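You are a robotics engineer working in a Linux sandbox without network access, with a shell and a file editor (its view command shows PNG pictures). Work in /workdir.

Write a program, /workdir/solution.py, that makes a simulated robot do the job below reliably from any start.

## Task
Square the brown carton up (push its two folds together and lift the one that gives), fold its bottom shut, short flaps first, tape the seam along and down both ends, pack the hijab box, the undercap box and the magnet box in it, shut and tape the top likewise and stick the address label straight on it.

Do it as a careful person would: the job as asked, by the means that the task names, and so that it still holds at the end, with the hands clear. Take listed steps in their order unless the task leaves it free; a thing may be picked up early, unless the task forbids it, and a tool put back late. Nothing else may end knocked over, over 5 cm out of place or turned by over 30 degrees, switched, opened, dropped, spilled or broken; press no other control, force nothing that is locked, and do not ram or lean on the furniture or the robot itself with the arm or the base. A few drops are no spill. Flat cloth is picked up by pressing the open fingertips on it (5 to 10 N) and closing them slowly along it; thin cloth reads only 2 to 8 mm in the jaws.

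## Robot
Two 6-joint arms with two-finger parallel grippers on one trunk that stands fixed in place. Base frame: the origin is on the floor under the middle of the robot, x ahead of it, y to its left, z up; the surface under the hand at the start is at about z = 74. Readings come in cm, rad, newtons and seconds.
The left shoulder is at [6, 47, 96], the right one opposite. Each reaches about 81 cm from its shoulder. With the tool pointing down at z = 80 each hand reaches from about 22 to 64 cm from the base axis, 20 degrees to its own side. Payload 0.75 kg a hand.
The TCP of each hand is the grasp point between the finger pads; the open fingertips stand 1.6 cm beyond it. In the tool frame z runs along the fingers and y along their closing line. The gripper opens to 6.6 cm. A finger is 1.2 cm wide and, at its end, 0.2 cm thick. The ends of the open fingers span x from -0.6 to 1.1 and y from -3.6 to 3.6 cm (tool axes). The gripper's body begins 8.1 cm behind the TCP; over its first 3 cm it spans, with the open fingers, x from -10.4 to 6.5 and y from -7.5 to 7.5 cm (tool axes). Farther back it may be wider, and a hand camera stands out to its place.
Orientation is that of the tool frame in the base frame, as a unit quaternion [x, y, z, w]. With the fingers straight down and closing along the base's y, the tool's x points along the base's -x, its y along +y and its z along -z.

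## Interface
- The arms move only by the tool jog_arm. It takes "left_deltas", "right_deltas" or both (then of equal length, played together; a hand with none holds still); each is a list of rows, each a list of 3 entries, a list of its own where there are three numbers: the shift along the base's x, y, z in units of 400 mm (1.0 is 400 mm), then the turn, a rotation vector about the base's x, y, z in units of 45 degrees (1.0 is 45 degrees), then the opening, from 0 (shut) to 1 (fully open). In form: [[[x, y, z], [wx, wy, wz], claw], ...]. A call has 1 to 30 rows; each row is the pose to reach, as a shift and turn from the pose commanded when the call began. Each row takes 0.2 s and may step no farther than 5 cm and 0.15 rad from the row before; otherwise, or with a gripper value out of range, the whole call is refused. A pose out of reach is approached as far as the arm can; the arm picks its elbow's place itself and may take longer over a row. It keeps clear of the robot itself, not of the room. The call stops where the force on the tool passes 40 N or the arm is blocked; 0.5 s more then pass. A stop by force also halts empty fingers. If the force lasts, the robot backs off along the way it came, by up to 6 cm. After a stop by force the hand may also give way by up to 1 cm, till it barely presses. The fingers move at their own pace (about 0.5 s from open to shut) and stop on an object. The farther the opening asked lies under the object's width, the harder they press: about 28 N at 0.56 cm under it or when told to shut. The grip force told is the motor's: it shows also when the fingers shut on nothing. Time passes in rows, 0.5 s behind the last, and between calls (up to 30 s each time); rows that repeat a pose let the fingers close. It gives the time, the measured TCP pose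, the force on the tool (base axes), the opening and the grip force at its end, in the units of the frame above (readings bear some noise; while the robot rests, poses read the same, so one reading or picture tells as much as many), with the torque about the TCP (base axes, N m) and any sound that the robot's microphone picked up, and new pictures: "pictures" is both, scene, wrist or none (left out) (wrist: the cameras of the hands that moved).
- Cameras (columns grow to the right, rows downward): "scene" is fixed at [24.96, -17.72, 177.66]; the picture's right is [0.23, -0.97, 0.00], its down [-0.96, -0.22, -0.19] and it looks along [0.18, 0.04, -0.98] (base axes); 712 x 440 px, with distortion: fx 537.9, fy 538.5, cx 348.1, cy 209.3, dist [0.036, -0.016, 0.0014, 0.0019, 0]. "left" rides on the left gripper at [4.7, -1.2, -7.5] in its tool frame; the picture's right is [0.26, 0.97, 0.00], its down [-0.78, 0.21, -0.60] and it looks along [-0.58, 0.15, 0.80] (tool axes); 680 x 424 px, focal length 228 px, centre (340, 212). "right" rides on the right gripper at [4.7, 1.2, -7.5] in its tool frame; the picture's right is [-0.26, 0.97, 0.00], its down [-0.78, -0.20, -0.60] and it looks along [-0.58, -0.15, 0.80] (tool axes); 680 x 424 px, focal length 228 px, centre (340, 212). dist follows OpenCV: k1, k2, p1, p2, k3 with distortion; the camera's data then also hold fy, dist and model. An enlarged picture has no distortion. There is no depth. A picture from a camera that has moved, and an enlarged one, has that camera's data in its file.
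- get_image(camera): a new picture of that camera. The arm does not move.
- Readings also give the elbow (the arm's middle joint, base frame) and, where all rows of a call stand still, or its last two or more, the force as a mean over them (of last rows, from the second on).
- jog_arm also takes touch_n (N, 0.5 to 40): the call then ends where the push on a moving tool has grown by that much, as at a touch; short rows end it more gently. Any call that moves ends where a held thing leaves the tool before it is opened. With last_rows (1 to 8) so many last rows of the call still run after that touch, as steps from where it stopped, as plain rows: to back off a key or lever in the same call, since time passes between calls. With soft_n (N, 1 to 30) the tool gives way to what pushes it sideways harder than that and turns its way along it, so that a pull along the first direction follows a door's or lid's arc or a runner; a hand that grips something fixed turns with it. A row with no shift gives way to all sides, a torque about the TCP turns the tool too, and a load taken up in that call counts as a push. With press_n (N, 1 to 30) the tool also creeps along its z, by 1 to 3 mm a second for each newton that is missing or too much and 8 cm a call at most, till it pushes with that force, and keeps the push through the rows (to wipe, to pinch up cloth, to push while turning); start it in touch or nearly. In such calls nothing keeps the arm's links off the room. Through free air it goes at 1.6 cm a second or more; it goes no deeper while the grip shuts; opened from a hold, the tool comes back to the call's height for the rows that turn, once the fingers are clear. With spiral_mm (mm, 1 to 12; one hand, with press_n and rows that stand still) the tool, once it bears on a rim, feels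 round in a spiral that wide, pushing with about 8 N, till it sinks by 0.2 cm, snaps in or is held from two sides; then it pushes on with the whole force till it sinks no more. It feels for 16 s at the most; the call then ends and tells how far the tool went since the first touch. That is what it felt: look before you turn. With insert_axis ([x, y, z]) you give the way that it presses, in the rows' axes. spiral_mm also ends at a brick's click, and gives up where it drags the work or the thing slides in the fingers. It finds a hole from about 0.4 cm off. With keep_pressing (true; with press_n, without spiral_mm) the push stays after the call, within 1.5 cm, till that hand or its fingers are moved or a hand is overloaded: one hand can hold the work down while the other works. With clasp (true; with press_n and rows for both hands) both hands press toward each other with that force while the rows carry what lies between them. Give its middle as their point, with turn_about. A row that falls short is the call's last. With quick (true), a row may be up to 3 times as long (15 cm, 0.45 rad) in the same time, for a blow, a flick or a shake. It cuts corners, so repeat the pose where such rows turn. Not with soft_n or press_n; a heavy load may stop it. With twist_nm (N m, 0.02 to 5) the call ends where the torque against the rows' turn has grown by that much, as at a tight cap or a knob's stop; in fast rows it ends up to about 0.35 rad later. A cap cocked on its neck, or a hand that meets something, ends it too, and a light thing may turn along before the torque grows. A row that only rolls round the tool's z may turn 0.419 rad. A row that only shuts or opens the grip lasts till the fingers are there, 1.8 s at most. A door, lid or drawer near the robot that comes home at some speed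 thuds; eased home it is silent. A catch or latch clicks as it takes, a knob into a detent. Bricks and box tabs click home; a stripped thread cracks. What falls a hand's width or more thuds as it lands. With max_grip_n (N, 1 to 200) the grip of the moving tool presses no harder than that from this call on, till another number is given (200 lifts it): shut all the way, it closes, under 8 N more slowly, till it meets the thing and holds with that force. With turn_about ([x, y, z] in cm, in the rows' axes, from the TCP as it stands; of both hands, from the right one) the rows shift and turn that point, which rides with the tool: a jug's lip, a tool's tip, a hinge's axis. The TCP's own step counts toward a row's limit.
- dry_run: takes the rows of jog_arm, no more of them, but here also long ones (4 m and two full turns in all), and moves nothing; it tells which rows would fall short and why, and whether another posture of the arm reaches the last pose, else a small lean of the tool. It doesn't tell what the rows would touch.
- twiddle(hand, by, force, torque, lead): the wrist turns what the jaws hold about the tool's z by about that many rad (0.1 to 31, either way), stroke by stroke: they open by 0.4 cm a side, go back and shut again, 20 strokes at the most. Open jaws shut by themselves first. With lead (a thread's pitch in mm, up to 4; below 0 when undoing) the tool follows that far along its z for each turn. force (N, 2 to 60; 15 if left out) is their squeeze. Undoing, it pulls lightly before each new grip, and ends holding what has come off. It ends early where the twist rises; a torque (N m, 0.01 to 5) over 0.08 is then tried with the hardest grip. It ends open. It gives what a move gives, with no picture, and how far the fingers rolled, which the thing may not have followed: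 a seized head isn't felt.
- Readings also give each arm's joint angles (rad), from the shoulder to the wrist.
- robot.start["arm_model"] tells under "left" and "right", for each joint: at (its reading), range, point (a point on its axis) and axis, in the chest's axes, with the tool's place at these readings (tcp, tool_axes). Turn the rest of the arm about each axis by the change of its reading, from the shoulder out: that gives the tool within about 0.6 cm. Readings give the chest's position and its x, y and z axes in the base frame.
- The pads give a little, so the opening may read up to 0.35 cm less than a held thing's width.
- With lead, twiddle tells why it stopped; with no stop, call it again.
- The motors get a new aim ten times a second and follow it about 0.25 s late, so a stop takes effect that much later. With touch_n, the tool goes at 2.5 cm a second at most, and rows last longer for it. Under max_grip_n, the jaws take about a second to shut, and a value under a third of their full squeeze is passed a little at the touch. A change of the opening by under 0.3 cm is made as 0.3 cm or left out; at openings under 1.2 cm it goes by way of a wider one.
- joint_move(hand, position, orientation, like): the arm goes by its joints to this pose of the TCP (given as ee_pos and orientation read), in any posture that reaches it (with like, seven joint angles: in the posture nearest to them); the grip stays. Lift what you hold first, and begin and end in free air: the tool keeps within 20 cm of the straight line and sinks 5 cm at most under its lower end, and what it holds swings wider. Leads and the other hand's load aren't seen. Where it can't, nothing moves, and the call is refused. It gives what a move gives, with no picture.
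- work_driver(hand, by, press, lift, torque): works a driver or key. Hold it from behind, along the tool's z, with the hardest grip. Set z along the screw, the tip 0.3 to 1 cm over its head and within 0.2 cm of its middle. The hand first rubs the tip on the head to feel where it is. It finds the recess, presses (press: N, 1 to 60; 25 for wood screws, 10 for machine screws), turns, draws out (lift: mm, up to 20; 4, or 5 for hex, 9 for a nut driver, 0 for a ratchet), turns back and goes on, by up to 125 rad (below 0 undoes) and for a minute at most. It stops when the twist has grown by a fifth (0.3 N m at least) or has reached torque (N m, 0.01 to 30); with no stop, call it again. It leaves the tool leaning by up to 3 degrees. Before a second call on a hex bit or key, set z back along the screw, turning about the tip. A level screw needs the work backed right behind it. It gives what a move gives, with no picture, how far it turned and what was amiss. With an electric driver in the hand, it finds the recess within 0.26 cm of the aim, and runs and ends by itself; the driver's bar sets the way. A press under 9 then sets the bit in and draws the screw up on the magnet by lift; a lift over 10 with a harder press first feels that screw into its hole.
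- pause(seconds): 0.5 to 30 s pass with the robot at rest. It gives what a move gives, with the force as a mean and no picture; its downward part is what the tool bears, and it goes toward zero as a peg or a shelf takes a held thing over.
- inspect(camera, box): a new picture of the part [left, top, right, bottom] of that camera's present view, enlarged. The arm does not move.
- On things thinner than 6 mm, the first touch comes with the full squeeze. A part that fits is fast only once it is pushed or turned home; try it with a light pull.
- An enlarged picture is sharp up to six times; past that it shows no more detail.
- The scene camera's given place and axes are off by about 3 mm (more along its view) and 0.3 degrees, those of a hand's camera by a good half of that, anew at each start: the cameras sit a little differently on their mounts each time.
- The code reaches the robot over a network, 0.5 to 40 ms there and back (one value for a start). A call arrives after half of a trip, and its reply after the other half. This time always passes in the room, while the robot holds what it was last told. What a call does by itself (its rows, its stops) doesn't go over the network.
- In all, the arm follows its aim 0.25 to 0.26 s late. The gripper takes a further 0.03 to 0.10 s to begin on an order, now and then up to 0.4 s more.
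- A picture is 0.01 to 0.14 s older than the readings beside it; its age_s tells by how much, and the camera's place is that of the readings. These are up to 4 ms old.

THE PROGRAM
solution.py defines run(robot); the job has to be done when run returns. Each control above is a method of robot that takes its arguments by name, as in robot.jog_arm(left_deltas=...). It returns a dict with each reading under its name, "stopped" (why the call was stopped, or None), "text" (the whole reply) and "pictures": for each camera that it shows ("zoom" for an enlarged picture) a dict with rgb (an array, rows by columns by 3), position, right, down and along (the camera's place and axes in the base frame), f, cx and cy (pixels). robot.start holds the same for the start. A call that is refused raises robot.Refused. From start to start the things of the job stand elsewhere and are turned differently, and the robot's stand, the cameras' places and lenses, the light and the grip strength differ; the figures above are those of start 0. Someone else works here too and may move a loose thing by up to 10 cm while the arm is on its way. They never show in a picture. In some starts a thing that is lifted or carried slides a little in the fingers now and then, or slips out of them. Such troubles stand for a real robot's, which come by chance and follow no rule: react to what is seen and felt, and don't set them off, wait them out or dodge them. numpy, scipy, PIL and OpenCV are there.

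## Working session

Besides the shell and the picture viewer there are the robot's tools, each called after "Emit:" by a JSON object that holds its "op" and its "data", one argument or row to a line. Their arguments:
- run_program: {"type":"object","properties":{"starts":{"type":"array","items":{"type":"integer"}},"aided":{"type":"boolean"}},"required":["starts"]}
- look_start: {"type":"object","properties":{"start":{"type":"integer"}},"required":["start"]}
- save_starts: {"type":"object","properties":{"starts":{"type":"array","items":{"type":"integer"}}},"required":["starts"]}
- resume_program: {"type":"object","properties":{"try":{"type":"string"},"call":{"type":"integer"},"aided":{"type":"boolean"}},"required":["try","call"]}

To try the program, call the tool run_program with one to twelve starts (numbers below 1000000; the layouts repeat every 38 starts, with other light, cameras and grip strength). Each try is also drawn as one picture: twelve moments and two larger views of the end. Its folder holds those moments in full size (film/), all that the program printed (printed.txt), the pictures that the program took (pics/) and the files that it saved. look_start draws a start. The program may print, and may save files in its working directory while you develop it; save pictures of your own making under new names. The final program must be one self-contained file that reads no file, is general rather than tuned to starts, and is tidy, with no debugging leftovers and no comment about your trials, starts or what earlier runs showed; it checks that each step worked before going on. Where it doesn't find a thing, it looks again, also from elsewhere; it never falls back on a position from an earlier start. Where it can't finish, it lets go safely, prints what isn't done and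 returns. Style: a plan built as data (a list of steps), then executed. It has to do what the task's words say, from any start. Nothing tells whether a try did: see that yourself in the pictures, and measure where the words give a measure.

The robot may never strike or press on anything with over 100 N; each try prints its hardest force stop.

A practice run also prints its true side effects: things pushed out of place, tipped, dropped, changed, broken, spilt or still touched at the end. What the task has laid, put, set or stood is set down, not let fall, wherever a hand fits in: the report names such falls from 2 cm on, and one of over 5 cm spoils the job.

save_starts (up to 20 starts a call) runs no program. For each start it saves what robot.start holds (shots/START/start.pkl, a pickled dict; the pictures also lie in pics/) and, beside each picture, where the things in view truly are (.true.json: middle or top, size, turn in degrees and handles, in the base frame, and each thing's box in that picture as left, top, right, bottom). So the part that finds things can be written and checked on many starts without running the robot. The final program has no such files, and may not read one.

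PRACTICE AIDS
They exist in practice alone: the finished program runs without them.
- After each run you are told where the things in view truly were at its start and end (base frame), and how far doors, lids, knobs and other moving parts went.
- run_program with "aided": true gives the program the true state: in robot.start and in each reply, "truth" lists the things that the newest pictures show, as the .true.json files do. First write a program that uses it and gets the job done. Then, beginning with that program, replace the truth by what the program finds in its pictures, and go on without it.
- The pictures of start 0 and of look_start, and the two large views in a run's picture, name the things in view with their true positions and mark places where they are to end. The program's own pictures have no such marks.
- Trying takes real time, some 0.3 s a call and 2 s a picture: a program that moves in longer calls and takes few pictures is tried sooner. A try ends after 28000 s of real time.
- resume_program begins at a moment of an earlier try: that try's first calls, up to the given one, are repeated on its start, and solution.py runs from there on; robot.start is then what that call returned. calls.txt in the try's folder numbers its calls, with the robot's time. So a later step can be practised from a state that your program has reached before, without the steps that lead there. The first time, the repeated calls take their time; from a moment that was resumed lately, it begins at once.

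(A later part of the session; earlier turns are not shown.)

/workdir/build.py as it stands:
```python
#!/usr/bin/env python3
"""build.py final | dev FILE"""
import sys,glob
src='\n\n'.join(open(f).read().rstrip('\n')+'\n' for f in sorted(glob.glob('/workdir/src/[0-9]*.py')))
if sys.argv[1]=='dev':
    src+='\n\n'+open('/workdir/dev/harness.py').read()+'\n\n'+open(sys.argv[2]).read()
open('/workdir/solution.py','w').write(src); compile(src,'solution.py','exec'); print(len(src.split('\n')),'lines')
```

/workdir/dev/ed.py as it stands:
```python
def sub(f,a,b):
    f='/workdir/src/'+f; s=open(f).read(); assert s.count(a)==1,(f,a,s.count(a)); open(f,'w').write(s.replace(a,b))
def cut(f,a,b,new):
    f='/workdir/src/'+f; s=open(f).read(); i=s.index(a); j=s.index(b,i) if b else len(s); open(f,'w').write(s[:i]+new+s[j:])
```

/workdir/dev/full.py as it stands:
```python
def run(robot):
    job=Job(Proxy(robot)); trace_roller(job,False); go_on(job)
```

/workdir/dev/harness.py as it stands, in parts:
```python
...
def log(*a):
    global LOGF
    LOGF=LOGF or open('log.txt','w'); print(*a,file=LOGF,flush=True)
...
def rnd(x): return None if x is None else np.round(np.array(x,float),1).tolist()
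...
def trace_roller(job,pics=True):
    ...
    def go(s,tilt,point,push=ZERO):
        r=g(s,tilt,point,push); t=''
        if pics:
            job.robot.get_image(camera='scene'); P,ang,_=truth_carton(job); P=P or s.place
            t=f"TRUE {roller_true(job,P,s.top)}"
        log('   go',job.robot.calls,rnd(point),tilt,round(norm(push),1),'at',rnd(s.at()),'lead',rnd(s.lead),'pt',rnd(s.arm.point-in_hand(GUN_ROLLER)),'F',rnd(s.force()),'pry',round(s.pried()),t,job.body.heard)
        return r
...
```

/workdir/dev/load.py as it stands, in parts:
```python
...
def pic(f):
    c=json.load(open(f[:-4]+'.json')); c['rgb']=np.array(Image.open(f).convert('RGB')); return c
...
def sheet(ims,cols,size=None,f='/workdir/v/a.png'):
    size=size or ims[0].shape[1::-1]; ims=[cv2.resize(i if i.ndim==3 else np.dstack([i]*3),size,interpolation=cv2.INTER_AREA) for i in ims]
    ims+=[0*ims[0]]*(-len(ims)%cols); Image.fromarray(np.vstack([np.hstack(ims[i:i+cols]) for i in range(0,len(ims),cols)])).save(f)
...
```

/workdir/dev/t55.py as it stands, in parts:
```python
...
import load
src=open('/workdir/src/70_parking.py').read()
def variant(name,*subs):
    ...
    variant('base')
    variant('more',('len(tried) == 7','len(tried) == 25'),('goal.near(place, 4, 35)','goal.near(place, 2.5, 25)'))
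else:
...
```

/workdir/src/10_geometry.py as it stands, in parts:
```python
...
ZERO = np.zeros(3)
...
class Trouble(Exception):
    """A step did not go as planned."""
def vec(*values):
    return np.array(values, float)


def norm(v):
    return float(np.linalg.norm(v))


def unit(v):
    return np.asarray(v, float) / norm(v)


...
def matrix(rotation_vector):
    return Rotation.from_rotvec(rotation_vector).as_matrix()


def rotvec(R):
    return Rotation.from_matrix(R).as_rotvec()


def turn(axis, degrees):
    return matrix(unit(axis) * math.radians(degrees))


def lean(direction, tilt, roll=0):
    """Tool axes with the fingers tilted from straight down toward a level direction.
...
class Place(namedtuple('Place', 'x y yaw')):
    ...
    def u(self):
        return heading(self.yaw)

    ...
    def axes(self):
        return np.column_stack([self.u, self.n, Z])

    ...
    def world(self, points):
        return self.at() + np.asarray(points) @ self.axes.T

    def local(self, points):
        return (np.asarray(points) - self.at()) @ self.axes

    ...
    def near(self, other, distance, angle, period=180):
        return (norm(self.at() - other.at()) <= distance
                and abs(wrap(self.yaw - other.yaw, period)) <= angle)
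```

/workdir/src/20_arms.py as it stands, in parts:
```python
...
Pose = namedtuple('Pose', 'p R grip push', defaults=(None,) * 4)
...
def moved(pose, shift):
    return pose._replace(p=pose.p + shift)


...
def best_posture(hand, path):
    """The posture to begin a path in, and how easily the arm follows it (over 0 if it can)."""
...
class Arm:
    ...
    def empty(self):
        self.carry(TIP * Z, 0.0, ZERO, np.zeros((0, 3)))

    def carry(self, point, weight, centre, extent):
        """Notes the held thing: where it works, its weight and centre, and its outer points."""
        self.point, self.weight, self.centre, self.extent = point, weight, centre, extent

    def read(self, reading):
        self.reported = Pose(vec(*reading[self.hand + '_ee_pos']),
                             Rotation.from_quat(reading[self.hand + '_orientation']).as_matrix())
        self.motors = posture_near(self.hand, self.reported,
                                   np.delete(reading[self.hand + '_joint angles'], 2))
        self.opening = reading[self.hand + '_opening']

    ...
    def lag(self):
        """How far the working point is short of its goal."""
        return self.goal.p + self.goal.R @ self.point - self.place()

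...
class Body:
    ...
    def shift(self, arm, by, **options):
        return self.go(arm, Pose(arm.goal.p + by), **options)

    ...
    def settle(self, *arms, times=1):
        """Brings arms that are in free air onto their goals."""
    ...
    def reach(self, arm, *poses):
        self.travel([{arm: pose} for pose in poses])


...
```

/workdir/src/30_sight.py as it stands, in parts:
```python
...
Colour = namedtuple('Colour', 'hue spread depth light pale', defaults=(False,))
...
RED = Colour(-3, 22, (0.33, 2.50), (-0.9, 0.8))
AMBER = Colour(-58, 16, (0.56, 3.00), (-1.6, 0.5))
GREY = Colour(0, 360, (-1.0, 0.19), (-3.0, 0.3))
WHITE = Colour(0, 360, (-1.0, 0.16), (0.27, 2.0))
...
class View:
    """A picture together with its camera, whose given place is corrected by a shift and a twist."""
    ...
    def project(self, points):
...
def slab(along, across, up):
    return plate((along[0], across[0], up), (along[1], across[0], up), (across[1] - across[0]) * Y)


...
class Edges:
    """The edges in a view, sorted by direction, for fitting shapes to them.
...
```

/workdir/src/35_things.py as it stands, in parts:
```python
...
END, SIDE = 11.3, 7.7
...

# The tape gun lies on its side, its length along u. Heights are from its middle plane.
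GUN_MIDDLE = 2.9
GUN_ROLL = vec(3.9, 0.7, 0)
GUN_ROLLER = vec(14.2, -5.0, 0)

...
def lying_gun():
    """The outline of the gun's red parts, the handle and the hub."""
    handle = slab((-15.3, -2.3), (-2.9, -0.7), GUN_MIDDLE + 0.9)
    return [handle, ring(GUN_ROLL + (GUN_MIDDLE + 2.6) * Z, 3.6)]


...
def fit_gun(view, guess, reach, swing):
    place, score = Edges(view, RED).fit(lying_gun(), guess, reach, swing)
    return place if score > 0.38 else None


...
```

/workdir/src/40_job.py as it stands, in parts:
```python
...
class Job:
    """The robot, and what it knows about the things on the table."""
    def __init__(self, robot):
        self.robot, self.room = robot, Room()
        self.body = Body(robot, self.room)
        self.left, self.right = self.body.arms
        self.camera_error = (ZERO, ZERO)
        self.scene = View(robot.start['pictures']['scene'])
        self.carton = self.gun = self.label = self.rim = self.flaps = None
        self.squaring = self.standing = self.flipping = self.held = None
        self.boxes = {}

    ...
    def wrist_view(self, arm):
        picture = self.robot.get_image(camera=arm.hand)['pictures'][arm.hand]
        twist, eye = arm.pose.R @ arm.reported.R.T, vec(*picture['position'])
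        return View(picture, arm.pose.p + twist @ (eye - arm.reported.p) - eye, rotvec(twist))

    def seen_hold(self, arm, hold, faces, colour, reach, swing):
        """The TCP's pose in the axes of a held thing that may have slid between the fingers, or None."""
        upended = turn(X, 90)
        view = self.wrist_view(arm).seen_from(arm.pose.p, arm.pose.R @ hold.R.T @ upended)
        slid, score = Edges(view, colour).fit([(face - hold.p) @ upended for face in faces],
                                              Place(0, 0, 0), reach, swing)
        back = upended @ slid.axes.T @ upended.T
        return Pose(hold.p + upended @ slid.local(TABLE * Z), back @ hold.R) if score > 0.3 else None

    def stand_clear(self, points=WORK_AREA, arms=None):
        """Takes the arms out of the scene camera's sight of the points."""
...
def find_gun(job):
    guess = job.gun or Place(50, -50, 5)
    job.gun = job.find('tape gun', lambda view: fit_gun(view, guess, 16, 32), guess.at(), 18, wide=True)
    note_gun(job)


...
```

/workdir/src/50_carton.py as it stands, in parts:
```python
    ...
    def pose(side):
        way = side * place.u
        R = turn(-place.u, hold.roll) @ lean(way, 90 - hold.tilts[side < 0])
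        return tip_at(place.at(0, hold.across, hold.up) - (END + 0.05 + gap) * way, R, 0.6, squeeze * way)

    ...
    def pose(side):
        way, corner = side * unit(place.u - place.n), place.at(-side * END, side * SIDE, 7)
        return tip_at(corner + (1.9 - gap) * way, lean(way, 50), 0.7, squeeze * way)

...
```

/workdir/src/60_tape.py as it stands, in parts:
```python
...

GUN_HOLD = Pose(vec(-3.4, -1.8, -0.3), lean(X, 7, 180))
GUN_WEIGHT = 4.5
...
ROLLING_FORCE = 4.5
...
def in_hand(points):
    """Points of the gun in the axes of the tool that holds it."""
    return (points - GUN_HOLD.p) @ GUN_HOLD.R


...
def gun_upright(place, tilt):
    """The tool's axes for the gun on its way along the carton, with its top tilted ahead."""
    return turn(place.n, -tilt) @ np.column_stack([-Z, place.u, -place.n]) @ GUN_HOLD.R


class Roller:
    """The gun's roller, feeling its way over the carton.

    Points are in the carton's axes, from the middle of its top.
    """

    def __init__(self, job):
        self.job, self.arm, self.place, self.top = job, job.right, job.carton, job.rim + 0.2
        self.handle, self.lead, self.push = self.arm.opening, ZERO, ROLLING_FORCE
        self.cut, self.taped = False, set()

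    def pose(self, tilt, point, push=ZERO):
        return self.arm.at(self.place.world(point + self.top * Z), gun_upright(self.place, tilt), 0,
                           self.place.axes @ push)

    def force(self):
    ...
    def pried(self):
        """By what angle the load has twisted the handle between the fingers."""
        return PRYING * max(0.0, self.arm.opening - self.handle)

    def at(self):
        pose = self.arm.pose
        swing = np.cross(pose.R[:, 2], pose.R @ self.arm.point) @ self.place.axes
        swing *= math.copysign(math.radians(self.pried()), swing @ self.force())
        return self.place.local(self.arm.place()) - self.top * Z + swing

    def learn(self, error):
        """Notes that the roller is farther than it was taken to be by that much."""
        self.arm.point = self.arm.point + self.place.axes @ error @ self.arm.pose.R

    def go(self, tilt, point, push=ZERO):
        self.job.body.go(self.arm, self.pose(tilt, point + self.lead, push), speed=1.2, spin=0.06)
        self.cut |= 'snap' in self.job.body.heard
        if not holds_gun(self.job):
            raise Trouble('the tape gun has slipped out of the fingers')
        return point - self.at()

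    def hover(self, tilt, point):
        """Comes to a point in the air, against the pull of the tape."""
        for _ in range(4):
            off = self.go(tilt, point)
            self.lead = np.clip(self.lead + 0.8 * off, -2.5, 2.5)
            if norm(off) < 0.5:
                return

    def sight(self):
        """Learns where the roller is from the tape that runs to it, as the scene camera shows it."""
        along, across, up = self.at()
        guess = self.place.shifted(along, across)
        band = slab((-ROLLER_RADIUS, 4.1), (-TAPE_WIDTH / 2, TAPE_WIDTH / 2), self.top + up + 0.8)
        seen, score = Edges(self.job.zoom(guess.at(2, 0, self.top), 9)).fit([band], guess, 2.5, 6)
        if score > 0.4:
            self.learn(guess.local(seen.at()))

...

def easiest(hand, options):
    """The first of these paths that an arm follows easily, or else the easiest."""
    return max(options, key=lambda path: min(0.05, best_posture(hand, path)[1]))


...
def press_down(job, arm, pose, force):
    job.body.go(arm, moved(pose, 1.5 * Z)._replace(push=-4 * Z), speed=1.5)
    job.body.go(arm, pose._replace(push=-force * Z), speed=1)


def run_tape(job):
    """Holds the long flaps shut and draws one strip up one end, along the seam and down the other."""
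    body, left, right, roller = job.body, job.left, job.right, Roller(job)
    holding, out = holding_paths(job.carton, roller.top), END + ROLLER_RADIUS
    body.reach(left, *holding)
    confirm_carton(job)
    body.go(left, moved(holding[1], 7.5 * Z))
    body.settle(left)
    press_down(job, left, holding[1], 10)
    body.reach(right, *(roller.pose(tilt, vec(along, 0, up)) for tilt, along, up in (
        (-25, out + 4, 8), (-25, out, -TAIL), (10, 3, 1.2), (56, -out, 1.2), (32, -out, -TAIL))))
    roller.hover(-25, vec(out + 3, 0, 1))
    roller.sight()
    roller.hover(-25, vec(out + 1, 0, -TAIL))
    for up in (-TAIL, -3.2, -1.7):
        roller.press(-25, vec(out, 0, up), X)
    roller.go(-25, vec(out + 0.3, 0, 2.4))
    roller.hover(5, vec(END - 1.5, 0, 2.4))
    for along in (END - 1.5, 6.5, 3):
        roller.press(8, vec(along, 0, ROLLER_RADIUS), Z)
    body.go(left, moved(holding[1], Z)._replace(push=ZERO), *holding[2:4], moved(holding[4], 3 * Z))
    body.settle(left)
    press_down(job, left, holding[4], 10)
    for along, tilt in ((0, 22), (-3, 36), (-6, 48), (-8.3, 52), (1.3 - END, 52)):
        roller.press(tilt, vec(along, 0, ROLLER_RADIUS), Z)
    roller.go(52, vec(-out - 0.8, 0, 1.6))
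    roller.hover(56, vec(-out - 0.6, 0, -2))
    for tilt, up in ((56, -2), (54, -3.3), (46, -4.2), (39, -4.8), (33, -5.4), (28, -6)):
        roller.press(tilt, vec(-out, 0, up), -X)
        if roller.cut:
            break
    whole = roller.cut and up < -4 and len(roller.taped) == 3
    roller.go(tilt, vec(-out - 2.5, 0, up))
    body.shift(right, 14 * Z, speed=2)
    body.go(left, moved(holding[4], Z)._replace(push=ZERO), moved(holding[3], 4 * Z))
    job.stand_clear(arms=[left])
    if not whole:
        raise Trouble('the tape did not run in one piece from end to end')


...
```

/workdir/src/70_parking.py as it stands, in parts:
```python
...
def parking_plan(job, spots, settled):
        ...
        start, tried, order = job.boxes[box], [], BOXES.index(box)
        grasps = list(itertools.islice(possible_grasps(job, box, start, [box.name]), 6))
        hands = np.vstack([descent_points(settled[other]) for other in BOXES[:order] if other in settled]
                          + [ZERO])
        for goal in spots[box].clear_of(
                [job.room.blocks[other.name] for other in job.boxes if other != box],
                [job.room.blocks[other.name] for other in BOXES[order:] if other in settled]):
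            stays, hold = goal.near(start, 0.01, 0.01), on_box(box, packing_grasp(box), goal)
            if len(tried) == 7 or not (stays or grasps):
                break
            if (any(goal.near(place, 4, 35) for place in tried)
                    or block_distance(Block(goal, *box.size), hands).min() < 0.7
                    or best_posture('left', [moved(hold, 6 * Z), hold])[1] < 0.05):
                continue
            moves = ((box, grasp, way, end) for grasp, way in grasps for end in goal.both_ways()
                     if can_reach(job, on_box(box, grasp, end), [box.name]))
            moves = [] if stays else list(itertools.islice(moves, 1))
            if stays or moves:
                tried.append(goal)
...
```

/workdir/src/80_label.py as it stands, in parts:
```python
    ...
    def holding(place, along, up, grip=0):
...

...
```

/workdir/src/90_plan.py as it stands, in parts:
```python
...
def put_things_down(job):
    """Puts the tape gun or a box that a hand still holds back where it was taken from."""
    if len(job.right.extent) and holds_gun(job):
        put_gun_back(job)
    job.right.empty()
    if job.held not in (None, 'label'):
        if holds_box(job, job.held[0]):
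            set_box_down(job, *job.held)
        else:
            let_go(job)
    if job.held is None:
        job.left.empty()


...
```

View /workdir/v/a.png

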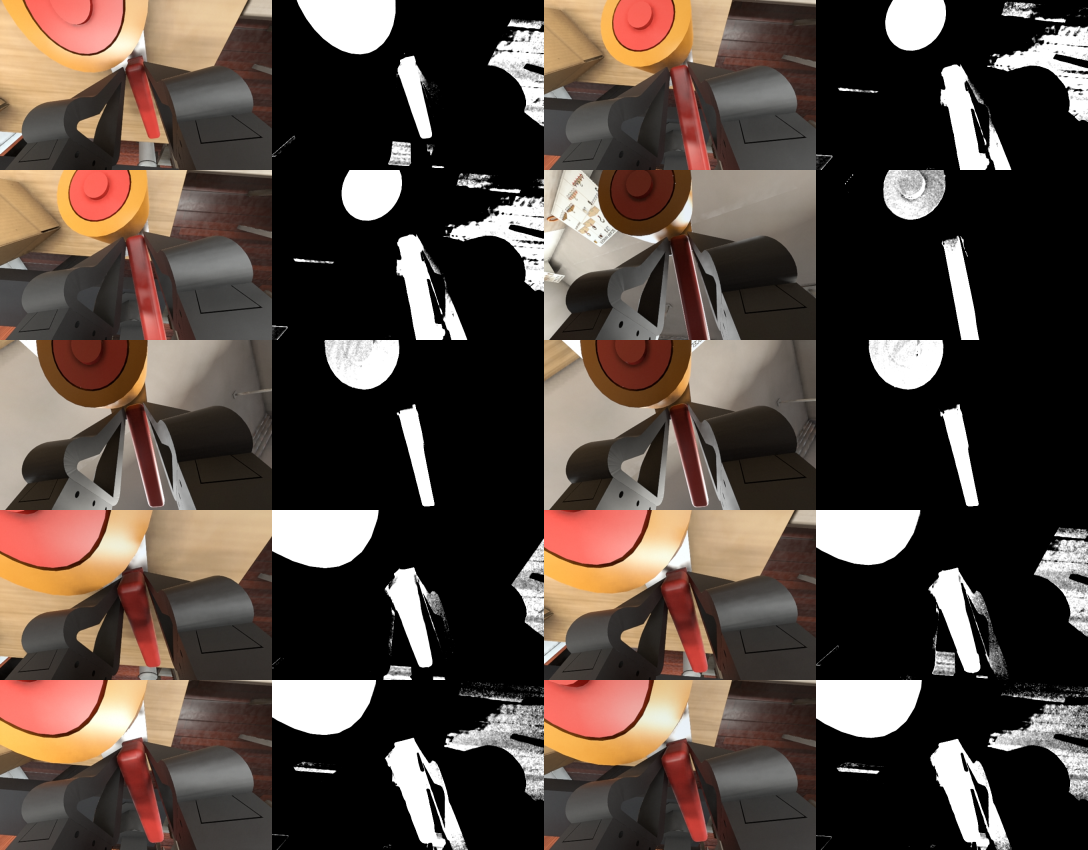

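```bash
cd /workdir/dev; cat > t54.py <<'E'
from load import *
class A: pass
_fit=Edges.fit
def fit(s,*a): r=_fit(s,*a); SC[0]=r[1]; return r[0],1
SC=[0]; Edges.fit=fit
def test(f,faces,col):
    p=pic(f); v=View(p)
    r,al=unit((-0.26,0.97,0)),unit((-0.58,-0.15,0.8)); C=np.array([r,np.cross(al,r),al]); R=v.axes.T@C; R=matrix(rotvec(R))
    arm=A(); arm.pose=Pose(v.eye-R@vec(4.7,1.2,-7.5),R)
    j=Job.__new__(Job); j.wrist_view=lambda a:v
    hold=moved(GUN_HOLD,GUN_MIDDLE*Z)
    h=j.seen_hold(arm,hold,faces,col,4.5,45)
    c=(GUN_MIDDLE*Z-h.p)@h.R; d=h.R[0]
    print(f'{c[0]:.1f},{c[2]:.1f} {math.degrees(math.atan2(d[2],d[0])):.0f} s{SC[0]:.2f}',end=' | ')
    im=v.rgb.copy(); ax=R@h.R.T
    for face in faces:
        q=v.project(arm.pose.p+(face-h.p)@ax.T); cv2.polylines(im,[q.astype(np.int32)],True,(0,255,255),1)
    return im
fs=[f for r,lo in(('104',205),('105',214),('106',205)) for f in sorted(glob.glob(f'/workdir/runs/{r}*/pics/*right.png')) if int(f.split('/')[-1][:3])>lo]
fs=fs[:2]+fs[6:]
for col in (RED,Colour(-7,18,(0.55,2.5),(-2.4,0.8)),Colour(-7,18,(0.6,2.5),(-2.4,0.8))):
  for faces in (lying_gun(),[slab((-9,-2.3),(-2.9,-0.7),GUN_MIDDLE+0.9),lying_gun()[1]]):
    ims=[test(f,faces,col) for f in fs]; print()
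sheet(ims,4,(272,170))
E
python t54.py
```

```text
2.6,2.8 8 s0.50 | 1.1,3.6 43 s0.42 | 1.1,3.6 43 s0.41 | 3.8,1.2 21 s0.10 | 1.7,3.5 27 s0.33 | 1.7,3.5 27 s0.29 | 3.4,-0.5 9 s0.23 | 3.5,-0.3 10 s0.34 | 3.5,-0.4 10 s0.37 | 3.4,-0.5 9 s0.38 | 
2.4,2.6 12 s0.41 | 1.1,3.7 42 s0.46 | 1.1,3.6 43 s0.45 | -0.9,-0.1 24 s0.12 | 1.6,3.8 24 s0.28 | 1.6,3.7 25 s0.25 | 3.2,-0.5 13 s0.22 | -1.5,-1.2 13 s0.29 | -1.5,-1.5 11 s0.31 | -1.4,-0.9 15 s0.32 | 
2.5,2.8 8 s0.55 | 1.1,3.7 41 s0.45 | 1.1,3.6 42 s0.45 | 1.2,3.9 38 s0.36 | 1.9,3.5 26 s0.42 | 1.9,3.5 26 s0.42 | 3.3,-0.5 10 s0.28 | 3.5,-0.4 10 s0.41 | 3.5,-0.5 10 s0.42 | 3.4,-0.6 8 s0.42 | 
2.5,2.7 10 s0.46 | 1.1,3.4 43 s0.49 | 1.1,3.4 44 s0.50 | 1.2,3.7 39 s0.38 | 1.9,3.4 27 s0.41 | 1.8,3.4 27 s0.40 | 3.3,-0.5 12 s0.29 | 3.4,-0.4 12 s0.33 | 3.4,-0.5 13 s0.36 | 3.2,-0.4 12 s0.35 | 
2.5,2.8 8 s0.54 | 1.1,3.8 39 s0.40 | 1.1,3.8 39 s0.38 | 1.2,3.9 38 s0.36 | 1.9,3.5 26 s0.42 | 1.9,3.5 26 s0.42 | 3.3,-0.5 10 s0.28 | 3.5,-0.4 10 s0.41 | 3.5,-0.6 9 s0.41 | 3.4,-0.7 8 s0.41 | 
2.5,2.7 10 s0.46 | 1.1,3.5 43 s0.50 | 1.1,3.4 44 s0.49 | 1.2,3.8 39 s0.38 | 1.9,3.5 27 s0.40 | 1.8,3.4 27 s0.40 | 3.3,-0.5 12 s0.29 | 3.4,-0.4 12 s0.34 | 3.4,-0.4 11 s0.36 | 3.3,-0.4 11 s0.36 | 
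```

```bash
cd /workdir/dev; python - <<'E'
from ed import *
sub('30_sight.py',"AMBER = Colour(-58, 16, (0.56, 3.00), (-1.6, 0.5))\n","DEEP_RED = Colour(-7, 18, (0.55, 2.50), (-2.4, 0.8))\n")
sub('40_job.py',"if score > 0.3 else None\n\n    def stand_clear","if score > 0.25 else None\n\n    def stand_clear")
sub('40_job.py',"self.squaring = self.standing = self.flipping = self.held = None","self.squaring = self.standing = self.flipping = self.held = self.gun_hold = None")
sub('70_parking.py','len(tried) == 7','len(tried) == 16'); sub('70_parking.py','goal.near(place, 4, 35)','goal.near(place, 2.5, 25)')
cut('60_tape.py','GUN_HOLD = ','class Roller','''GUN_HOLD = Pose(vec(-3.4, -1.8, GUN_MIDDLE - 0.3), lean(X, 7, 180))
GUN_WEIGHT = 4.5
GUN_EXTENT = np.array([(along, across, up) for up in (0, 2 * GUN_MIDDLE) for along, across in
                       ((-15.5, -1.8), (-9, -1.8), (0, 5), (8, 5.5), (16, 0), (16, -6.5), (8, -6.5))])
ROLLER_RADIUS = 1.2
TAPE_WIDTH, TAIL = 4.8, 5.0

# The degrees by which the handle has twisted for each cm that it has forced the fingers apart.
PRYING = 50


def gun_grasp(place, hold=GUN_HOLD):
    """The right hand on the lying gun's handle, turned a little if its wrist needs that."""
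    def pose(twist):
        return Pose(place.world(hold.p), turn(Z, twist) @ place.axes @ hold.R)

    return max(map(pose, (0, 3.5, -3.5, 7, -7)),
               key=lambda pose: min(0.0, best_posture('right', [moved(pose, 8 * Z), pose])[1]))


def holds_gun(job):
    return 1.5 < job.right.opening < 4.0


def note_gun_hold(job, hold):
    job.gun_hold = hold
    roller, centre, extent = ((points - hold.p) @ hold.R for points in
                              (GUN_ROLLER, vec(2, 0, GUN_MIDDLE), GUN_EXTENT))
    job.right.carry(roller, GUN_WEIGHT, centre, extent)


def gun_sits_well(job):
    """Looks how the gun sits between the fingers. Tells whether it can be worked with like that."""
    hold = job.seen_hold(job.right, GUN_HOLD, lying_gun(), DEEP_RED, 4.5, 45)
    if hold:
        note_gun_hold(job, moved(hold, 0.5 * Z))
    slid, droop = job.gun_hold.p - GUN_HOLD.p, rotvec(job.gun_hold.R @ GUN_HOLD.R.T)
    log('   gun hold', bool(hold), rnd(slid), rnd(np.degrees(droop)), job.right.opening)
    return holds_gun(job) and abs(slid[0]) < 2 and slid[2] < 1.3 and norm(droop) < math.radians(10)


def take_gun(job):
    body, arm = job.body, job.right
    for _ in range(5):
        find_gun(job)
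        grasp = gun_grasp(job.gun)
        body.reach(arm, moved(grasp, 14 * Z)._replace(grip=0.9), grasp)
        body.shift(arm, -7 * Z)
        body.settle(arm)
        seen = fit_gun(job.wrist_view(arm), job.gun, 2, 6)
        if seen and seen.near(job.gun, 1.5, 5, 360):
            body.go(arm, grasp, speed=1.5)
            body.settle(arm)
            body.go(arm, Pose(grip=0), hold=7, max_grip_n=200)
            note_gun_hold(job, GUN_HOLD)
            body.shift(arm, 4 * Z, speed=1, hold=3, may_stop=True)
            if gun_sits_well(job):
                body.shift(arm, 18 * Z - 6 * X, speed=2)
                return
            lower_gun(job, grasp)
        else:
            body.shift(arm, 10 * Z)
    raise Trouble('the tape gun does not come up')


def lower_gun(job, grasp):
    """Lowers the gun until the table bears it, lets go and takes the hand away."""
    body, arm = job.body, job.right
    arm.point = arm.centre
    for height in np.arange(3, -2, -0.6):
        body.go(arm, moved(grasp, height * Z), speed=0.7, may_stop=True)
        if arm.lag()[2] < -0.5:
            break
    arm.empty()
    job.gun_hold = None
    body.go(arm, arm.pose, Pose(grip=0.9), hold=2)
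    body.go(arm, moved(arm.goal, -8 * arm.goal.R[:, 2]), moved(arm.goal, 20 * Z))


def put_gun_back(job):
    body, arm, grasp = job.body, job.right, gun_grasp(job.gun)
    body.reach(arm, moved(grasp, 20 * Z - 6 * X), grasp)
    gun_sits_well(job)
    grasp = gun_grasp(job.gun, job.gun_hold)
    body.go(arm, moved(grasp, 14 * Z), moved(grasp, 4.5 * Z), speed=2)
    body.settle(arm)
    lower_gun(job, grasp)


''')
sub('35_things.py',"# The tape gun lies on its side, its length along u. Heights are from its middle plane.","# The tape gun lies on its side, its length along u.")
sub('35_things.py',"GUN_ROLLER = vec(14.2, -5.0, 0)","GUN_ROLLER = vec(14.2, -5.0, GUN_MIDDLE)")
sub('60_tape.py',"""        self.handle, self.lead, self.push = self.arm.opening, ZERO, ROLLING_FORCE
        self.cut, self.taped = False, set()

    def pose(self, tilt, point, push=ZERO):
        return self.arm.at(self.place.world(point + self.top * Z), gun_upright(self.place, tilt), 0,
                           self.place.axes @ push)
""","""        self.handle, self.lead = self.arm.opening, ZERO
        self.cut, self.taped = False, set()
        self.take_face(X, 4.5)

    def take_face(self, normal, force):
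        \"\"\"Sets the face to roll on next, and the force to do that with.\"\"\"
        self.normal, self.wanted, self.push = normal, force, force

    def pose(self, tilt, point, push=ZERO):
        \"\"\"The pose that puts the roller at a point, with the gun upright and its top tilted ahead.\"\"\"
        place = self.place
        axes = turn(place.n, -tilt) @ np.column_stack([-Z, place.u, -place.n])
        return self.arm.at(place.world(point + self.top * Z), axes @ self.job.gun_hold.R, 0,
                           place.axes @ push)
""")
sub('60_tape.py',"swing @ self.force())","swing @ self.normal)")
cut('60_tape.py',"        if score > 0.4:\n            self.learn(guess","def easiest",'''        if score < 0.4:
            raise Trouble('the tape does not show at the roller')
        self.learn(guess.local(seen.at()))

    def press(self, tilt, point):
        """Rolls to a point on the face, and presses on it as hard as the fingers allow."""
        normal = self.normal
        self.lead = self.lead - (self.lead @ normal) * normal
        for _ in range(5):
            off, force = self.go(tilt, point, -self.push * normal), self.force() @ normal
            deep, give = off @ normal, self.arm.give(self.place.axes @ normal)
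            self.lead = np.clip(self.lead + 0.6 * (off - deep * normal), -2.5, 2.5)
            if 'rip' in self.job.body.heard:
                self.taped.add(tuple(normal))
            bears = force > 2 or self.pried() > 1
            if self.cut:
                return
            if not bears:
                self.learn(0.6 * normal)
                continue
            missing = min(self.wanted - force, (3.5 - self.pried()) / 2.5)
            self.learn(np.clip(deep, -0.6, 0.6) * normal)
            self.push = float(np.clip(self.push + missing - np.clip(deep, -0.6, 0.6) / give, 2, 9))
            if missing < 1.2 and norm(off) < 1.2:
                return
        if not bears:
            raise Trouble('the tape gun does not bear on the carton')


''')
cut('60_tape.py',"    body.reach(right, *(roller.pose","    whole = ",'''    body.reach(right, *(roller.pose(tilt, vec(along, 0, up)) for tilt, along, up in (
        (-25, out + 4, 8), (-25, out, -TAIL), (10, 3, 1.2), (56, -out, 1.2), (32, -out, -TAIL))))
    if not gun_sits_well(job):
        raise Trouble('the tape gun has slid in the fingers')
    roller.hover(-25, vec(out + 3, 0, 1))
    roller.sight()
    roller.hover(-25, vec(out + 1, 0, -TAIL))
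    for up in (-TAIL, -3.2, -1.7):
        roller.press(-25, vec(out, 0, up))
    roller.go(-25, vec(out + 0.3, 0, 2.4))
    roller.hover(5, vec(END - 1.5, 0, 2.4))
    roller.take_face(Z, 4.5)
    for along in (END - 1.5, 6.5, 3):
        roller.press(8, vec(along, 0, ROLLER_RADIUS))
    body.go(left, moved(holding[1], Z)._replace(push=ZERO), *holding[2:4], moved(holding[4], 3 * Z))
    body.settle(left)
    press_down(job, left, holding[4], 10)
    for along, tilt in ((0, 22), (-3, 36), (-6, 48), (-8.3, 52), (1.3 - END, 52)):
        roller.press(tilt, vec(along, 0, ROLLER_RADIUS))
    roller.go(52, vec(-out - 0.8, 0, 1.6))
    roller.hover(56, vec(-out - 0.6, 0, -2))
    roller.take_face(-X, 3.4)
    for tilt, up in ((56, -2), (54, -3.3), (46, -4.2), (39, -4.8), (33, -5.4), (28, -6)):
        roller.press(tilt, vec(-out, 0, up))
        if roller.cut:
            break
''')
sub('90_plan.py',"""    if len(job.right.extent) and holds_gun(job):
        put_gun_back(job)
    job.right.empty()
""","""    if job.gun_hold and holds_gun(job):
        put_gun_back(job)
    job.right.empty()
    job.gun_hold = None
""")
s=open('harness.py').read()
s=s.replace("rnd(s.arm.point-in_hand(GUN_ROLLER))","rnd(s.arm.point-(GUN_ROLLER-GUN_HOLD.p)@GUN_HOLD.R)")
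open('harness.py','w').write(s)
E
cd ..; grep -n "AMBER\|in_hand\|gun_upright\|ROLLING_FORCE" src/*.py; python build.py dev dev/full.py
```

```text
2737 lines
```

```bash
cd /workdir/dev; python - <<'E'
from ed import *
sub('60_tape.py',"""        if score < 0.4:
            raise Trouble('the tape does not show at the roller')
        self.learn(guess.local(seen.at()))
""","""        log('   sight score', round(score, 2), rnd(guess.local(seen.at())), round(seen.yaw - guess.yaw, 1))
        if score > 0.4:
            self.learn(guess.local(seen.at()))
""")
E
cd ..; python build.py dev dev/full.py
```

```text
2737 lines
```

Emit:
{"op": "run_program", "data": {
  "starts": [1,2,3,4],
  "aided": true
}}

```text
start 1: the program ran to its end; ended at 1534 s after 834 calls; force stops 0; side effects: none; picture: runs/116_start1/film.png
truly, at the start (base frame, cm): brown carton middle [47.6, -5.5, 74.2], turned -75.0 degrees; hijab box middle [52.5, 12.8, 75.9], turned -165.0 degrees; brown carton inside top [43.3, -6.6, 81.8], turned -75.0 degrees; undercap box middle [57.2, 25.8, 75.7], turned -105.0 degrees; magnet box middle [37.5, 27.2, 75.3], turned -15.0 degrees; address label middle [69.2, 20.1, 81.5], turned -93.0 degrees; rung bracket middle [43.3, 40.5, 76.1], turned -90.0 degrees; rung bracket middle [49.1, 40.5, 76.1], turned -86.0 degrees; rung bracket middle [37.5, 40.5, 76.1], turned -94.0 degrees; rung bracket middle [54.9, 40.5, 76.1], turned -94.0 degrees; rung middle [51.5, 45.7, 75.9], turned 0.0 degrees; rung bracket middle [60.7, 40.5, 76.1], turned -90.0 degrees; brown carton left bottom flap middle [38.5, -4.3, 74.8], turned to 0.0 degrees (shut 90.0, open 0.0); brown carton front bottom flap middle [39.1, -7.8, 74.2], turned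 to 0.0 degrees (shut 90.0, open 0.0); rung middle [51.5, 50.5, 75.9], turned 0.0 degrees; brown carton back bottom flap middle [43.0, -22.3, 75.1], turned to 0.0 degrees (shut 90.0, open 0.0)
truly, at the end (base frame, cm): brown carton middle [42.8, 0.7, 79.2], turned -46.0 degrees; hijab box middle [37.4, -4.0, 76.3], turned -136.0 degrees; undercap box middle [37.4, -4.3, 79.9], turned -135.0 degrees; magnet box middle [37.1, -4.2, 82.9], turned 45.0 degrees; address label middle [69.2, 20.1, 81.5], turned -93.0 degrees; rung bracket middle [37.5, 40.5, 76.1], turned -94.0 degrees; rung bracket middle [43.3, 40.5, 76.1], turned -90.0 degrees; rung bracket middle [49.1, 40.5, 76.1], turned -86.0 degrees; rung middle [51.5, 45.7, 75.9], turned 0.0 degrees; rung bracket middle [54.9, 40.5, 76.1], turned -94.0 degrees; rung middle [51.5, 50.5, 75.9], turned 0.0 degrees; red tape gun middle [55.9, -39.4, 76.9], turned 0.0 degrees; rung rest middle [51.5, 50.5, 75.0], turned -90.0 degrees; brown carton left top flap middle [32.1, 0.7, 83.9], turned to 90.1 degrees (shut 90.0, open 0.0); brown carton left wall middle [29.5, 3.4, 79.3], turned to 90.3 degrees (shut 90.0, open 0.0); rung middle [51.5, 55.3, 75.9], turned 0.0 degrees
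truly, parts that move: brown carton left bottom flap turns from 90 (shut) to 0 (open) degrees: 0 at the start, 0 to 152.4 on the way, 89.7 at the end; brown carton front bottom flap turns from 90 (shut) to 0 (open) degrees: 0 at the start, -1.5 to 90.5 on the way, 90 at the end; brown carton back bottom flap turns from 90 (shut) to 0 (open) degrees: 0 at the start, -1.5 to 90.5 on the way, 89.9 at the end; brown carton left wall turns from 90 (shut) to 0 (open) degrees: 2 at the start, 2 to 135 on the way, 90.3 at the end; brown carton left top flap turns from 90 (shut) to 0 (open) degrees: 0 at the start, 0 to 149.8 on the way, 90.1 at the end; brown carton front top flap turns from 90 (shut) to 0 (open) degrees: 0 at the start, -80.4 to 90.3 on the way, 89.5 at the end; brown carton back wall turns from 90 (shut) to 0 (open) degrees: 178 at the start, 45 to 178 on the way, 89.7 at the end; brown carton back top flap turns from 90 (shut) to 0 (open) degrees: 0 at the start, -77.3 to 90.2 on the way, 89.5 at the end
Trying to tape the bottom: the tape did not run in one piece from end to end.
Trying to tape the bottom: the tape did not run in one piece from end to end.
Trying to tape the top: the tape did not run in one piece from end to end.
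Trying to tape the top: the carton does not come to its place.
Trying to tape the top: the carton does not come to its place.
Trying to tape the top: the carton does not come to its place.
UNDONE tape the top

start 2: the program ran to its end; ended at 1163 s after 595 calls; force stops 2, the hardest at 40 N; side effects: none; picture: runs/116_start2/film.png
truly, at the start (base frame, cm): brown carton middle [36.6, -14.4, 74.2], turned -84.0 degrees; hijab box middle [52.5, 5.6, 75.9], turned 5.0 degrees; brown carton inside top [32.1, -14.9, 81.8], turned -84.0 degrees; undercap box middle [34.7, 27.3, 75.7], turned 76.0 degrees; magnet box middle [38.0, 14.2, 75.3], turned 115.0 degrees; address label middle [53.0, 20.3, 81.5], turned -111.0 degrees; brown carton left wall middle [36.2, -10.9, 74.8], turned to 2.0 degrees (shut 90.0, open 0.0); brown carton left bottom flap middle [27.8, -11.8, 74.8], turned to 0.0 degrees (shut 90.0, open 0.0); brown carton front bottom flap middle [27.7, -15.3, 74.2], turned to 0.0 degrees (shut 90.0, open 0.0); brown carton left top flap middle [44.7, -10.0, 74.8], turned to 0.0 degrees (shut 90.0, open 0.0); brown carton front top flap middle [45.4, -13.5, 74.2], turned to 0.0 degrees (shut 90.0, open 0.0); brown carton back wall middle [38.1, -29.3, 75.1], turned to 178.0 degrees (shut 90.0, open 0.0); brown carton back bottom flap middle [29.3, -30.2, 75.1], turned to 0.0 degrees (shut 90.0, open 0.0); brown carton back top flap middle [47.0, -28.4, 75.1], turned to 0.0 degrees (shut 90.0, open 0.0); label feeder middle [55.4, 19.3, 77.7], turned -111.0 degrees; rung bracket middle [32.5, 35.5, 76.1], turned -94.0 degrees
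truly, at the end (base frame, cm): brown carton middle [36.4, -2.9, 79.2], turned -2.0 degrees; hijab box middle [35.4, -10.1, 76.3], turned 86.0 degrees; undercap box middle [35.7, -9.9, 79.8], turned -92.0 degrees; magnet box middle [35.9, -10.3, 82.8], turned -94.0 degrees; address label middle [53.0, 20.3, 81.5], turned -111.0 degrees; rung bracket middle [32.5, 35.5, 76.1], turned -94.0 degrees; rung bracket middle [38.3, 35.5, 76.1], turned -90.0 degrees; rung bracket middle [44.1, 35.5, 76.1], turned -86.0 degrees; rung middle [46.5, 40.7, 75.9], turned 0.0 degrees; rung middle [46.5, 45.5, 75.9], turned 0.0 degrees; rung bracket middle [49.9, 35.5, 76.1], turned -94.0 degrees; brown carton back top flap middle [35.6, -22.0, 83.8], turned to -97.6 degrees (shut 90.0, open 0.0); rung rest middle [46.5, 45.5, 75.0], turned -90.0 degrees; rung middle [46.5, 50.3, 75.9], turned 0.0 degrees; red tape gun middle [53.0, -48.7, 76.9], turned 13.0 degrees; rung bracket middle [55.7, 35.5, 76.1], turned -90.0 degrees
truly, parts that move: brown carton left wall turns from 90 (shut) to 0 (open) degrees: 2 at the start, 2 to 135 on the way, 90.3 at the end; brown carton left bottom flap turns from 90 (shut) to 0 (open) degrees: 0 at the start, 0 to 154.9 on the way, 89.8 at the end; brown carton front bottom flap turns from 90 (shut) to 0 (open) degrees: 0 at the start, -1.5 to 90.5 on the way, 90 at the end; brown carton left top flap turns from 90 (shut) to 0 (open) degrees: 0 at the start, -0.2 to 150.7 on the way, 90.4 at the end; brown carton front top flap turns from 90 (shut) to 0 (open) degrees: 0 at the start, -170 to 2.8 on the way, -102.6 at the end; brown carton back wall turns from 90 (shut) to 0 (open) degrees: 178 at the start, 45 to 178 on the way, 89.7 at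 the end; brown carton back bottom flap turns from 90 (shut) to 0 (open) degrees: 0 at the start, -1.4 to 90.4 on the way, 90 at the end; brown carton back top flap turns from 90 (shut) to 0 (open) degrees: 0 at the start, -164.6 to 3.6 on the way, -97.6 at the end
Trying to tape the bottom: the carton is no longer where it was.
Trying to tape the bottom: the carton is no longer where it was.
Trying to turn the carton over: the hands do not get hold of the carton.
Trying to pack the hijab box: the arm stopped (stopped in row 5 (right hand): the force on the tool passed its limit at 40 N (the readings are from after the stop); the commanded pose is now the measured one).
Trying to fold the long top flaps: the long flaps do not fold down.
Trying to fold the long top flaps: the arm stopped (stopped in row 5 (left hand): the force on the tool passed its limit at 40 N (the readings are from after the stop); the commanded pose is now the measured one).
Trying to fold the long top flaps: the hands do not get hold of the carton.
Trying to fold the long top flaps: the hands do not get hold of the carton.
UNDONE fold the long top flaps

start 3: the program ran to its end; ended at 673 s after 349 calls; force stops 0; side effects: none; picture: runs/116_start3/film.png
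truly, at the start (base frame, cm): brown carton middle [44.0, -15.5, 74.2], turned -90.0 degrees; hijab box middle [32.8, 5.4, 75.9], turned -3.0 degrees; brown carton inside top [39.5, -15.5, 81.8], turned -90.0 degrees; undercap box middle [52.5, 1.5, 75.7], turned -29.0 degrees; magnet box middle [30.3, 22.7, 75.3], turned 153.0 degrees; address label middle [56.0, 14.0, 81.5], turned -90.0 degrees; brown carton left bottom flap middle [35.5, -12.0, 74.8], turned to 0.0 degrees (shut 90.0, open 0.0); brown carton front bottom flap middle [35.1, -15.5, 74.2], turned to 0.0 degrees (shut 90.0, open 0.0); brown carton left wall middle [44.0, -12.0, 74.8], turned to 2.0 degrees (shut 90.0, open 0.0); brown carton back bottom flap middle [35.1, -30.5, 75.1], turned to 0.0 degrees (shut 90.0, open 0.0); rung bracket middle [32.5, 30.5, 76.1], turned -94.0 degrees; rung bracket middle [38.3, 30.5, 76.1], turned -90.0 degrees; brown carton back wall middle [44.0, -30.5, 75.1], turned to 178.0 degrees (shut 90.0, open 0.0); rung bracket middle [44.1, 30.5, 76.1], turned -86.0 degrees; label feeder middle [58.6, 14.0, 77.7], turned -90.0 degrees; brown carton left top flap middle [52.5, -12.0, 74.8], turned to 0.0 degrees (shut 90.0, open 0.0)
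truly, at the end (base frame, cm): brown carton middle [30.5, -10.3, 86.6], turned -53.0 degrees; hijab box middle [44.8, 24.3, 75.9], turned 12.0 degrees; brown carton inside top [36.6, -5.6, 91.1], turned -53.0 degrees; undercap box middle [30.5, 24.2, 75.7], turned -108.0 degrees; magnet box middle [56.9, 25.2, 75.3], turned 87.0 degrees; address label middle [56.0, 14.0, 81.5], turned -90.0 degrees; rung bracket middle [32.5, 30.5, 76.1], turned -94.0 degrees; rung bracket middle [38.3, 30.5, 76.1], turned -90.0 degrees; rung bracket middle [44.1, 30.5, 76.1], turned -86.0 degrees; rung middle [46.5, 35.7, 75.9], turned 0.0 degrees; rung middle [46.5, 40.5, 75.9], turned 0.0 degrees; rung middle [46.5, 45.3, 75.9], turned 0.0 degrees; rung rest middle [46.5, 40.5, 75.0], turned -90.0 degrees; rung bracket middle [49.9, 30.5, 76.1], turned -94.0 degrees; brown carton left wall middle [30.0, 3.1, 86.6], turned to 87.8 degrees (shut 90.0, open 0.0); brown carton left bottom flap middle [32.2, -0.1, 91.1], turned to 93.2 degrees (shut 90.0, open 0.0)
truly, parts that move: brown carton left bottom flap turns from 90 (shut) to 0 (open) degrees: 0 at the start, 0 to 153.2 on the way, 93.2 at the end; brown carton front bottom flap turns from 90 (shut) to 0 (open) degrees: 0 at the start, -1.5 to 90.5 on the way, 90.4 at the end; brown carton left wall turns from 90 (shut) to 0 (open) degrees: 2 at the start, 2 to 135 on the way, 87.8 at the end; brown carton back bottom flap turns from 90 (shut) to 0 (open) degrees: 0 at the start, -1.5 to 90.5 on the way, 89.9 at the end; brown carton back wall turns from 90 (shut) to 0 (open) degrees: 178 at the start, 45 to 178 on the way, 92.2 at the end; brown carton left top flap turns from 90 (shut) to 0 (open) degrees: 0 at the start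, 0 to 0 on the way, -0 at the end; brown carton back top flap turns from 90 (shut) to 0 (open) degrees: 0 at the start, 0 to 3.8 on the way, 0.9 at the end; brown carton front top flap turns from 90 (shut) to 0 (open) degrees: 0 at the start, -2.1 to 1 on the way, 0.7 at the end
Trying to tape the bottom: the arm stopped (stopped (right hand): the held thing left the tool; the commanded pose is now the measured one).
Trying to tape the bottom: the tape gun is not to be seen.
Trying to tape the bottom: the tape gun is not to be seen.
Trying to tape the bottom: the tape gun is not to be seen.
UNDONE tape the bottom

start 4: the program ran to its end; ended at 1291 s after 684 calls; force stops 0; side effects: none; picture: runs/116_start4/film.png
truly, at the start (base frame, cm): brown carton middle [46.0, -6.6, 74.2], turned -78.0 degrees; hijab box middle [39.3, 20.2, 75.9], turned -77.0 degrees; brown carton inside top [41.6, -7.6, 81.8], turned -78.0 degrees; undercap box middle [55.9, 15.4, 75.7], turned -165.0 degrees; magnet box middle [43.9, 33.8, 75.3], turned 28.0 degrees; address label middle [54.8, 30.6, 81.5], turned -94.0 degrees; brown carton left bottom flap middle [36.9, -5.0, 74.8], turned to 0.0 degrees (shut 90.0, open 0.0); brown carton front bottom flap middle [37.3, -8.5, 74.2], turned to 0.0 degrees (shut 90.0, open 0.0); brown carton left wall middle [45.2, -3.2, 74.8], turned to 2.0 degrees (shut 90.0, open 0.0); brown carton back bottom flap middle [40.4, -23.2, 75.1], turned to 0.0 degrees (shut 90.0, open 0.0); brown carton back wall middle [49.1, -21.3, 75.1], turned to 178.0 degrees (shut 90.0, open 0.0); brown carton left top flap middle [53.5, -1.4, 74.8], turned to 0.0 degrees (shut 90.0, open 0.0); brown carton front top flap middle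 [54.7, -4.8, 74.2], turned to 0.0 degrees (shut 90.0, open 0.0); rung bracket middle [32.5, 40.5, 76.1], turned -94.0 degrees; rung bracket middle [38.3, 40.5, 76.1], turned -90.0 degrees; brown carton back top flap middle [57.8, -19.4, 75.1], turned to 0.0 degrees (shut 90.0, open 0.0)
truly, at the end (base frame, cm): brown carton middle [42.3, -0.3, 79.2], turned -47.0 degrees; hijab box middle [37.0, -4.9, 76.2], turned -137.0 degrees; undercap box middle [37.4, -4.8, 79.8], turned 43.0 degrees; magnet box middle [36.7, -4.8, 82.8], turned -136.0 degrees; address label middle [54.8, 30.6, 81.5], turned -94.0 degrees; rung bracket middle [32.5, 40.5, 76.1], turned -94.0 degrees; rung bracket middle [38.3, 40.5, 76.1], turned -90.0 degrees; red tape gun middle [48.6, -48.9, 76.7], turned 71.0 degrees; rung bracket middle [44.1, 40.5, 76.1], turned -86.0 degrees; rung middle [46.5, 45.7, 75.9], turned 0.0 degrees; rung bracket middle [49.9, 40.5, 76.1], turned -94.0 degrees; rung middle [46.5, 50.5, 75.9], turned 0.0 degrees; rung rest middle [46.5, 50.5, 75.0], turned -90.0 degrees; rung middle [46.5, 55.3, 75.9], turned 0.0 degrees; rung bracket middle [55.7, 40.5, 76.1], turned -90.0 degrees; label feeder middle [57.4, 30.5, 77.7], turned -94.0 degrees
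truly, parts that move: brown carton left bottom flap turns from 90 (shut) to 0 (open) degrees: 0 at the start, 0 to 150.4 on the way, 89.7 at the end; brown carton front bottom flap turns from 90 (shut) to 0 (open) degrees: 0 at the start, 0 to 90.4 on the way, 90 at the end; brown carton left wall turns from 90 (shut) to 0 (open) degrees: 2 at the start, 2 to 135 on the way, 87.6 at the end; brown carton back bottom flap turns from 90 (shut) to 0 (open) degrees: 0 at the start, 0 to 90.5 on the way, 90 at the end; brown carton back wall turns from 90 (shut) to 0 (open) degrees: 178 at the start, 45 to 178 on the way, 92.4 at the end; brown carton left top flap turns from 90 (shut) to 0 (open) degrees: 0 at the start, 0 to 146.6 on the way, 89.9 at the end; brown carton front top flap turns from 90 (shut) to 0 (open) degrees: 0 at the start, -78.4 to 90.3 on the way, 90.2 at the end; brown carton back top flap turns from 90 (shut) to 0 (open) degrees: 0 at the start, -76.4 to 90.3 on the way, 90.2 at the end
Trying to spread the long top flaps: the arm stopped (stopped in row 6 (right hand): the held thing left the tool; the commanded pose is now the measured one).
Trying to tape the top: the tape did not run in one piece from end to end.
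Trying to tape the top: the tape did not run in one piece from end to end.
Trying to tape the top: the tape did not run in one piece from end to end.
Trying to tape the top: the arm stopped (stopped in row 1 (right hand): the held thing left the tool; the commanded pose is now the measured one).
UNDONE tape the top
```

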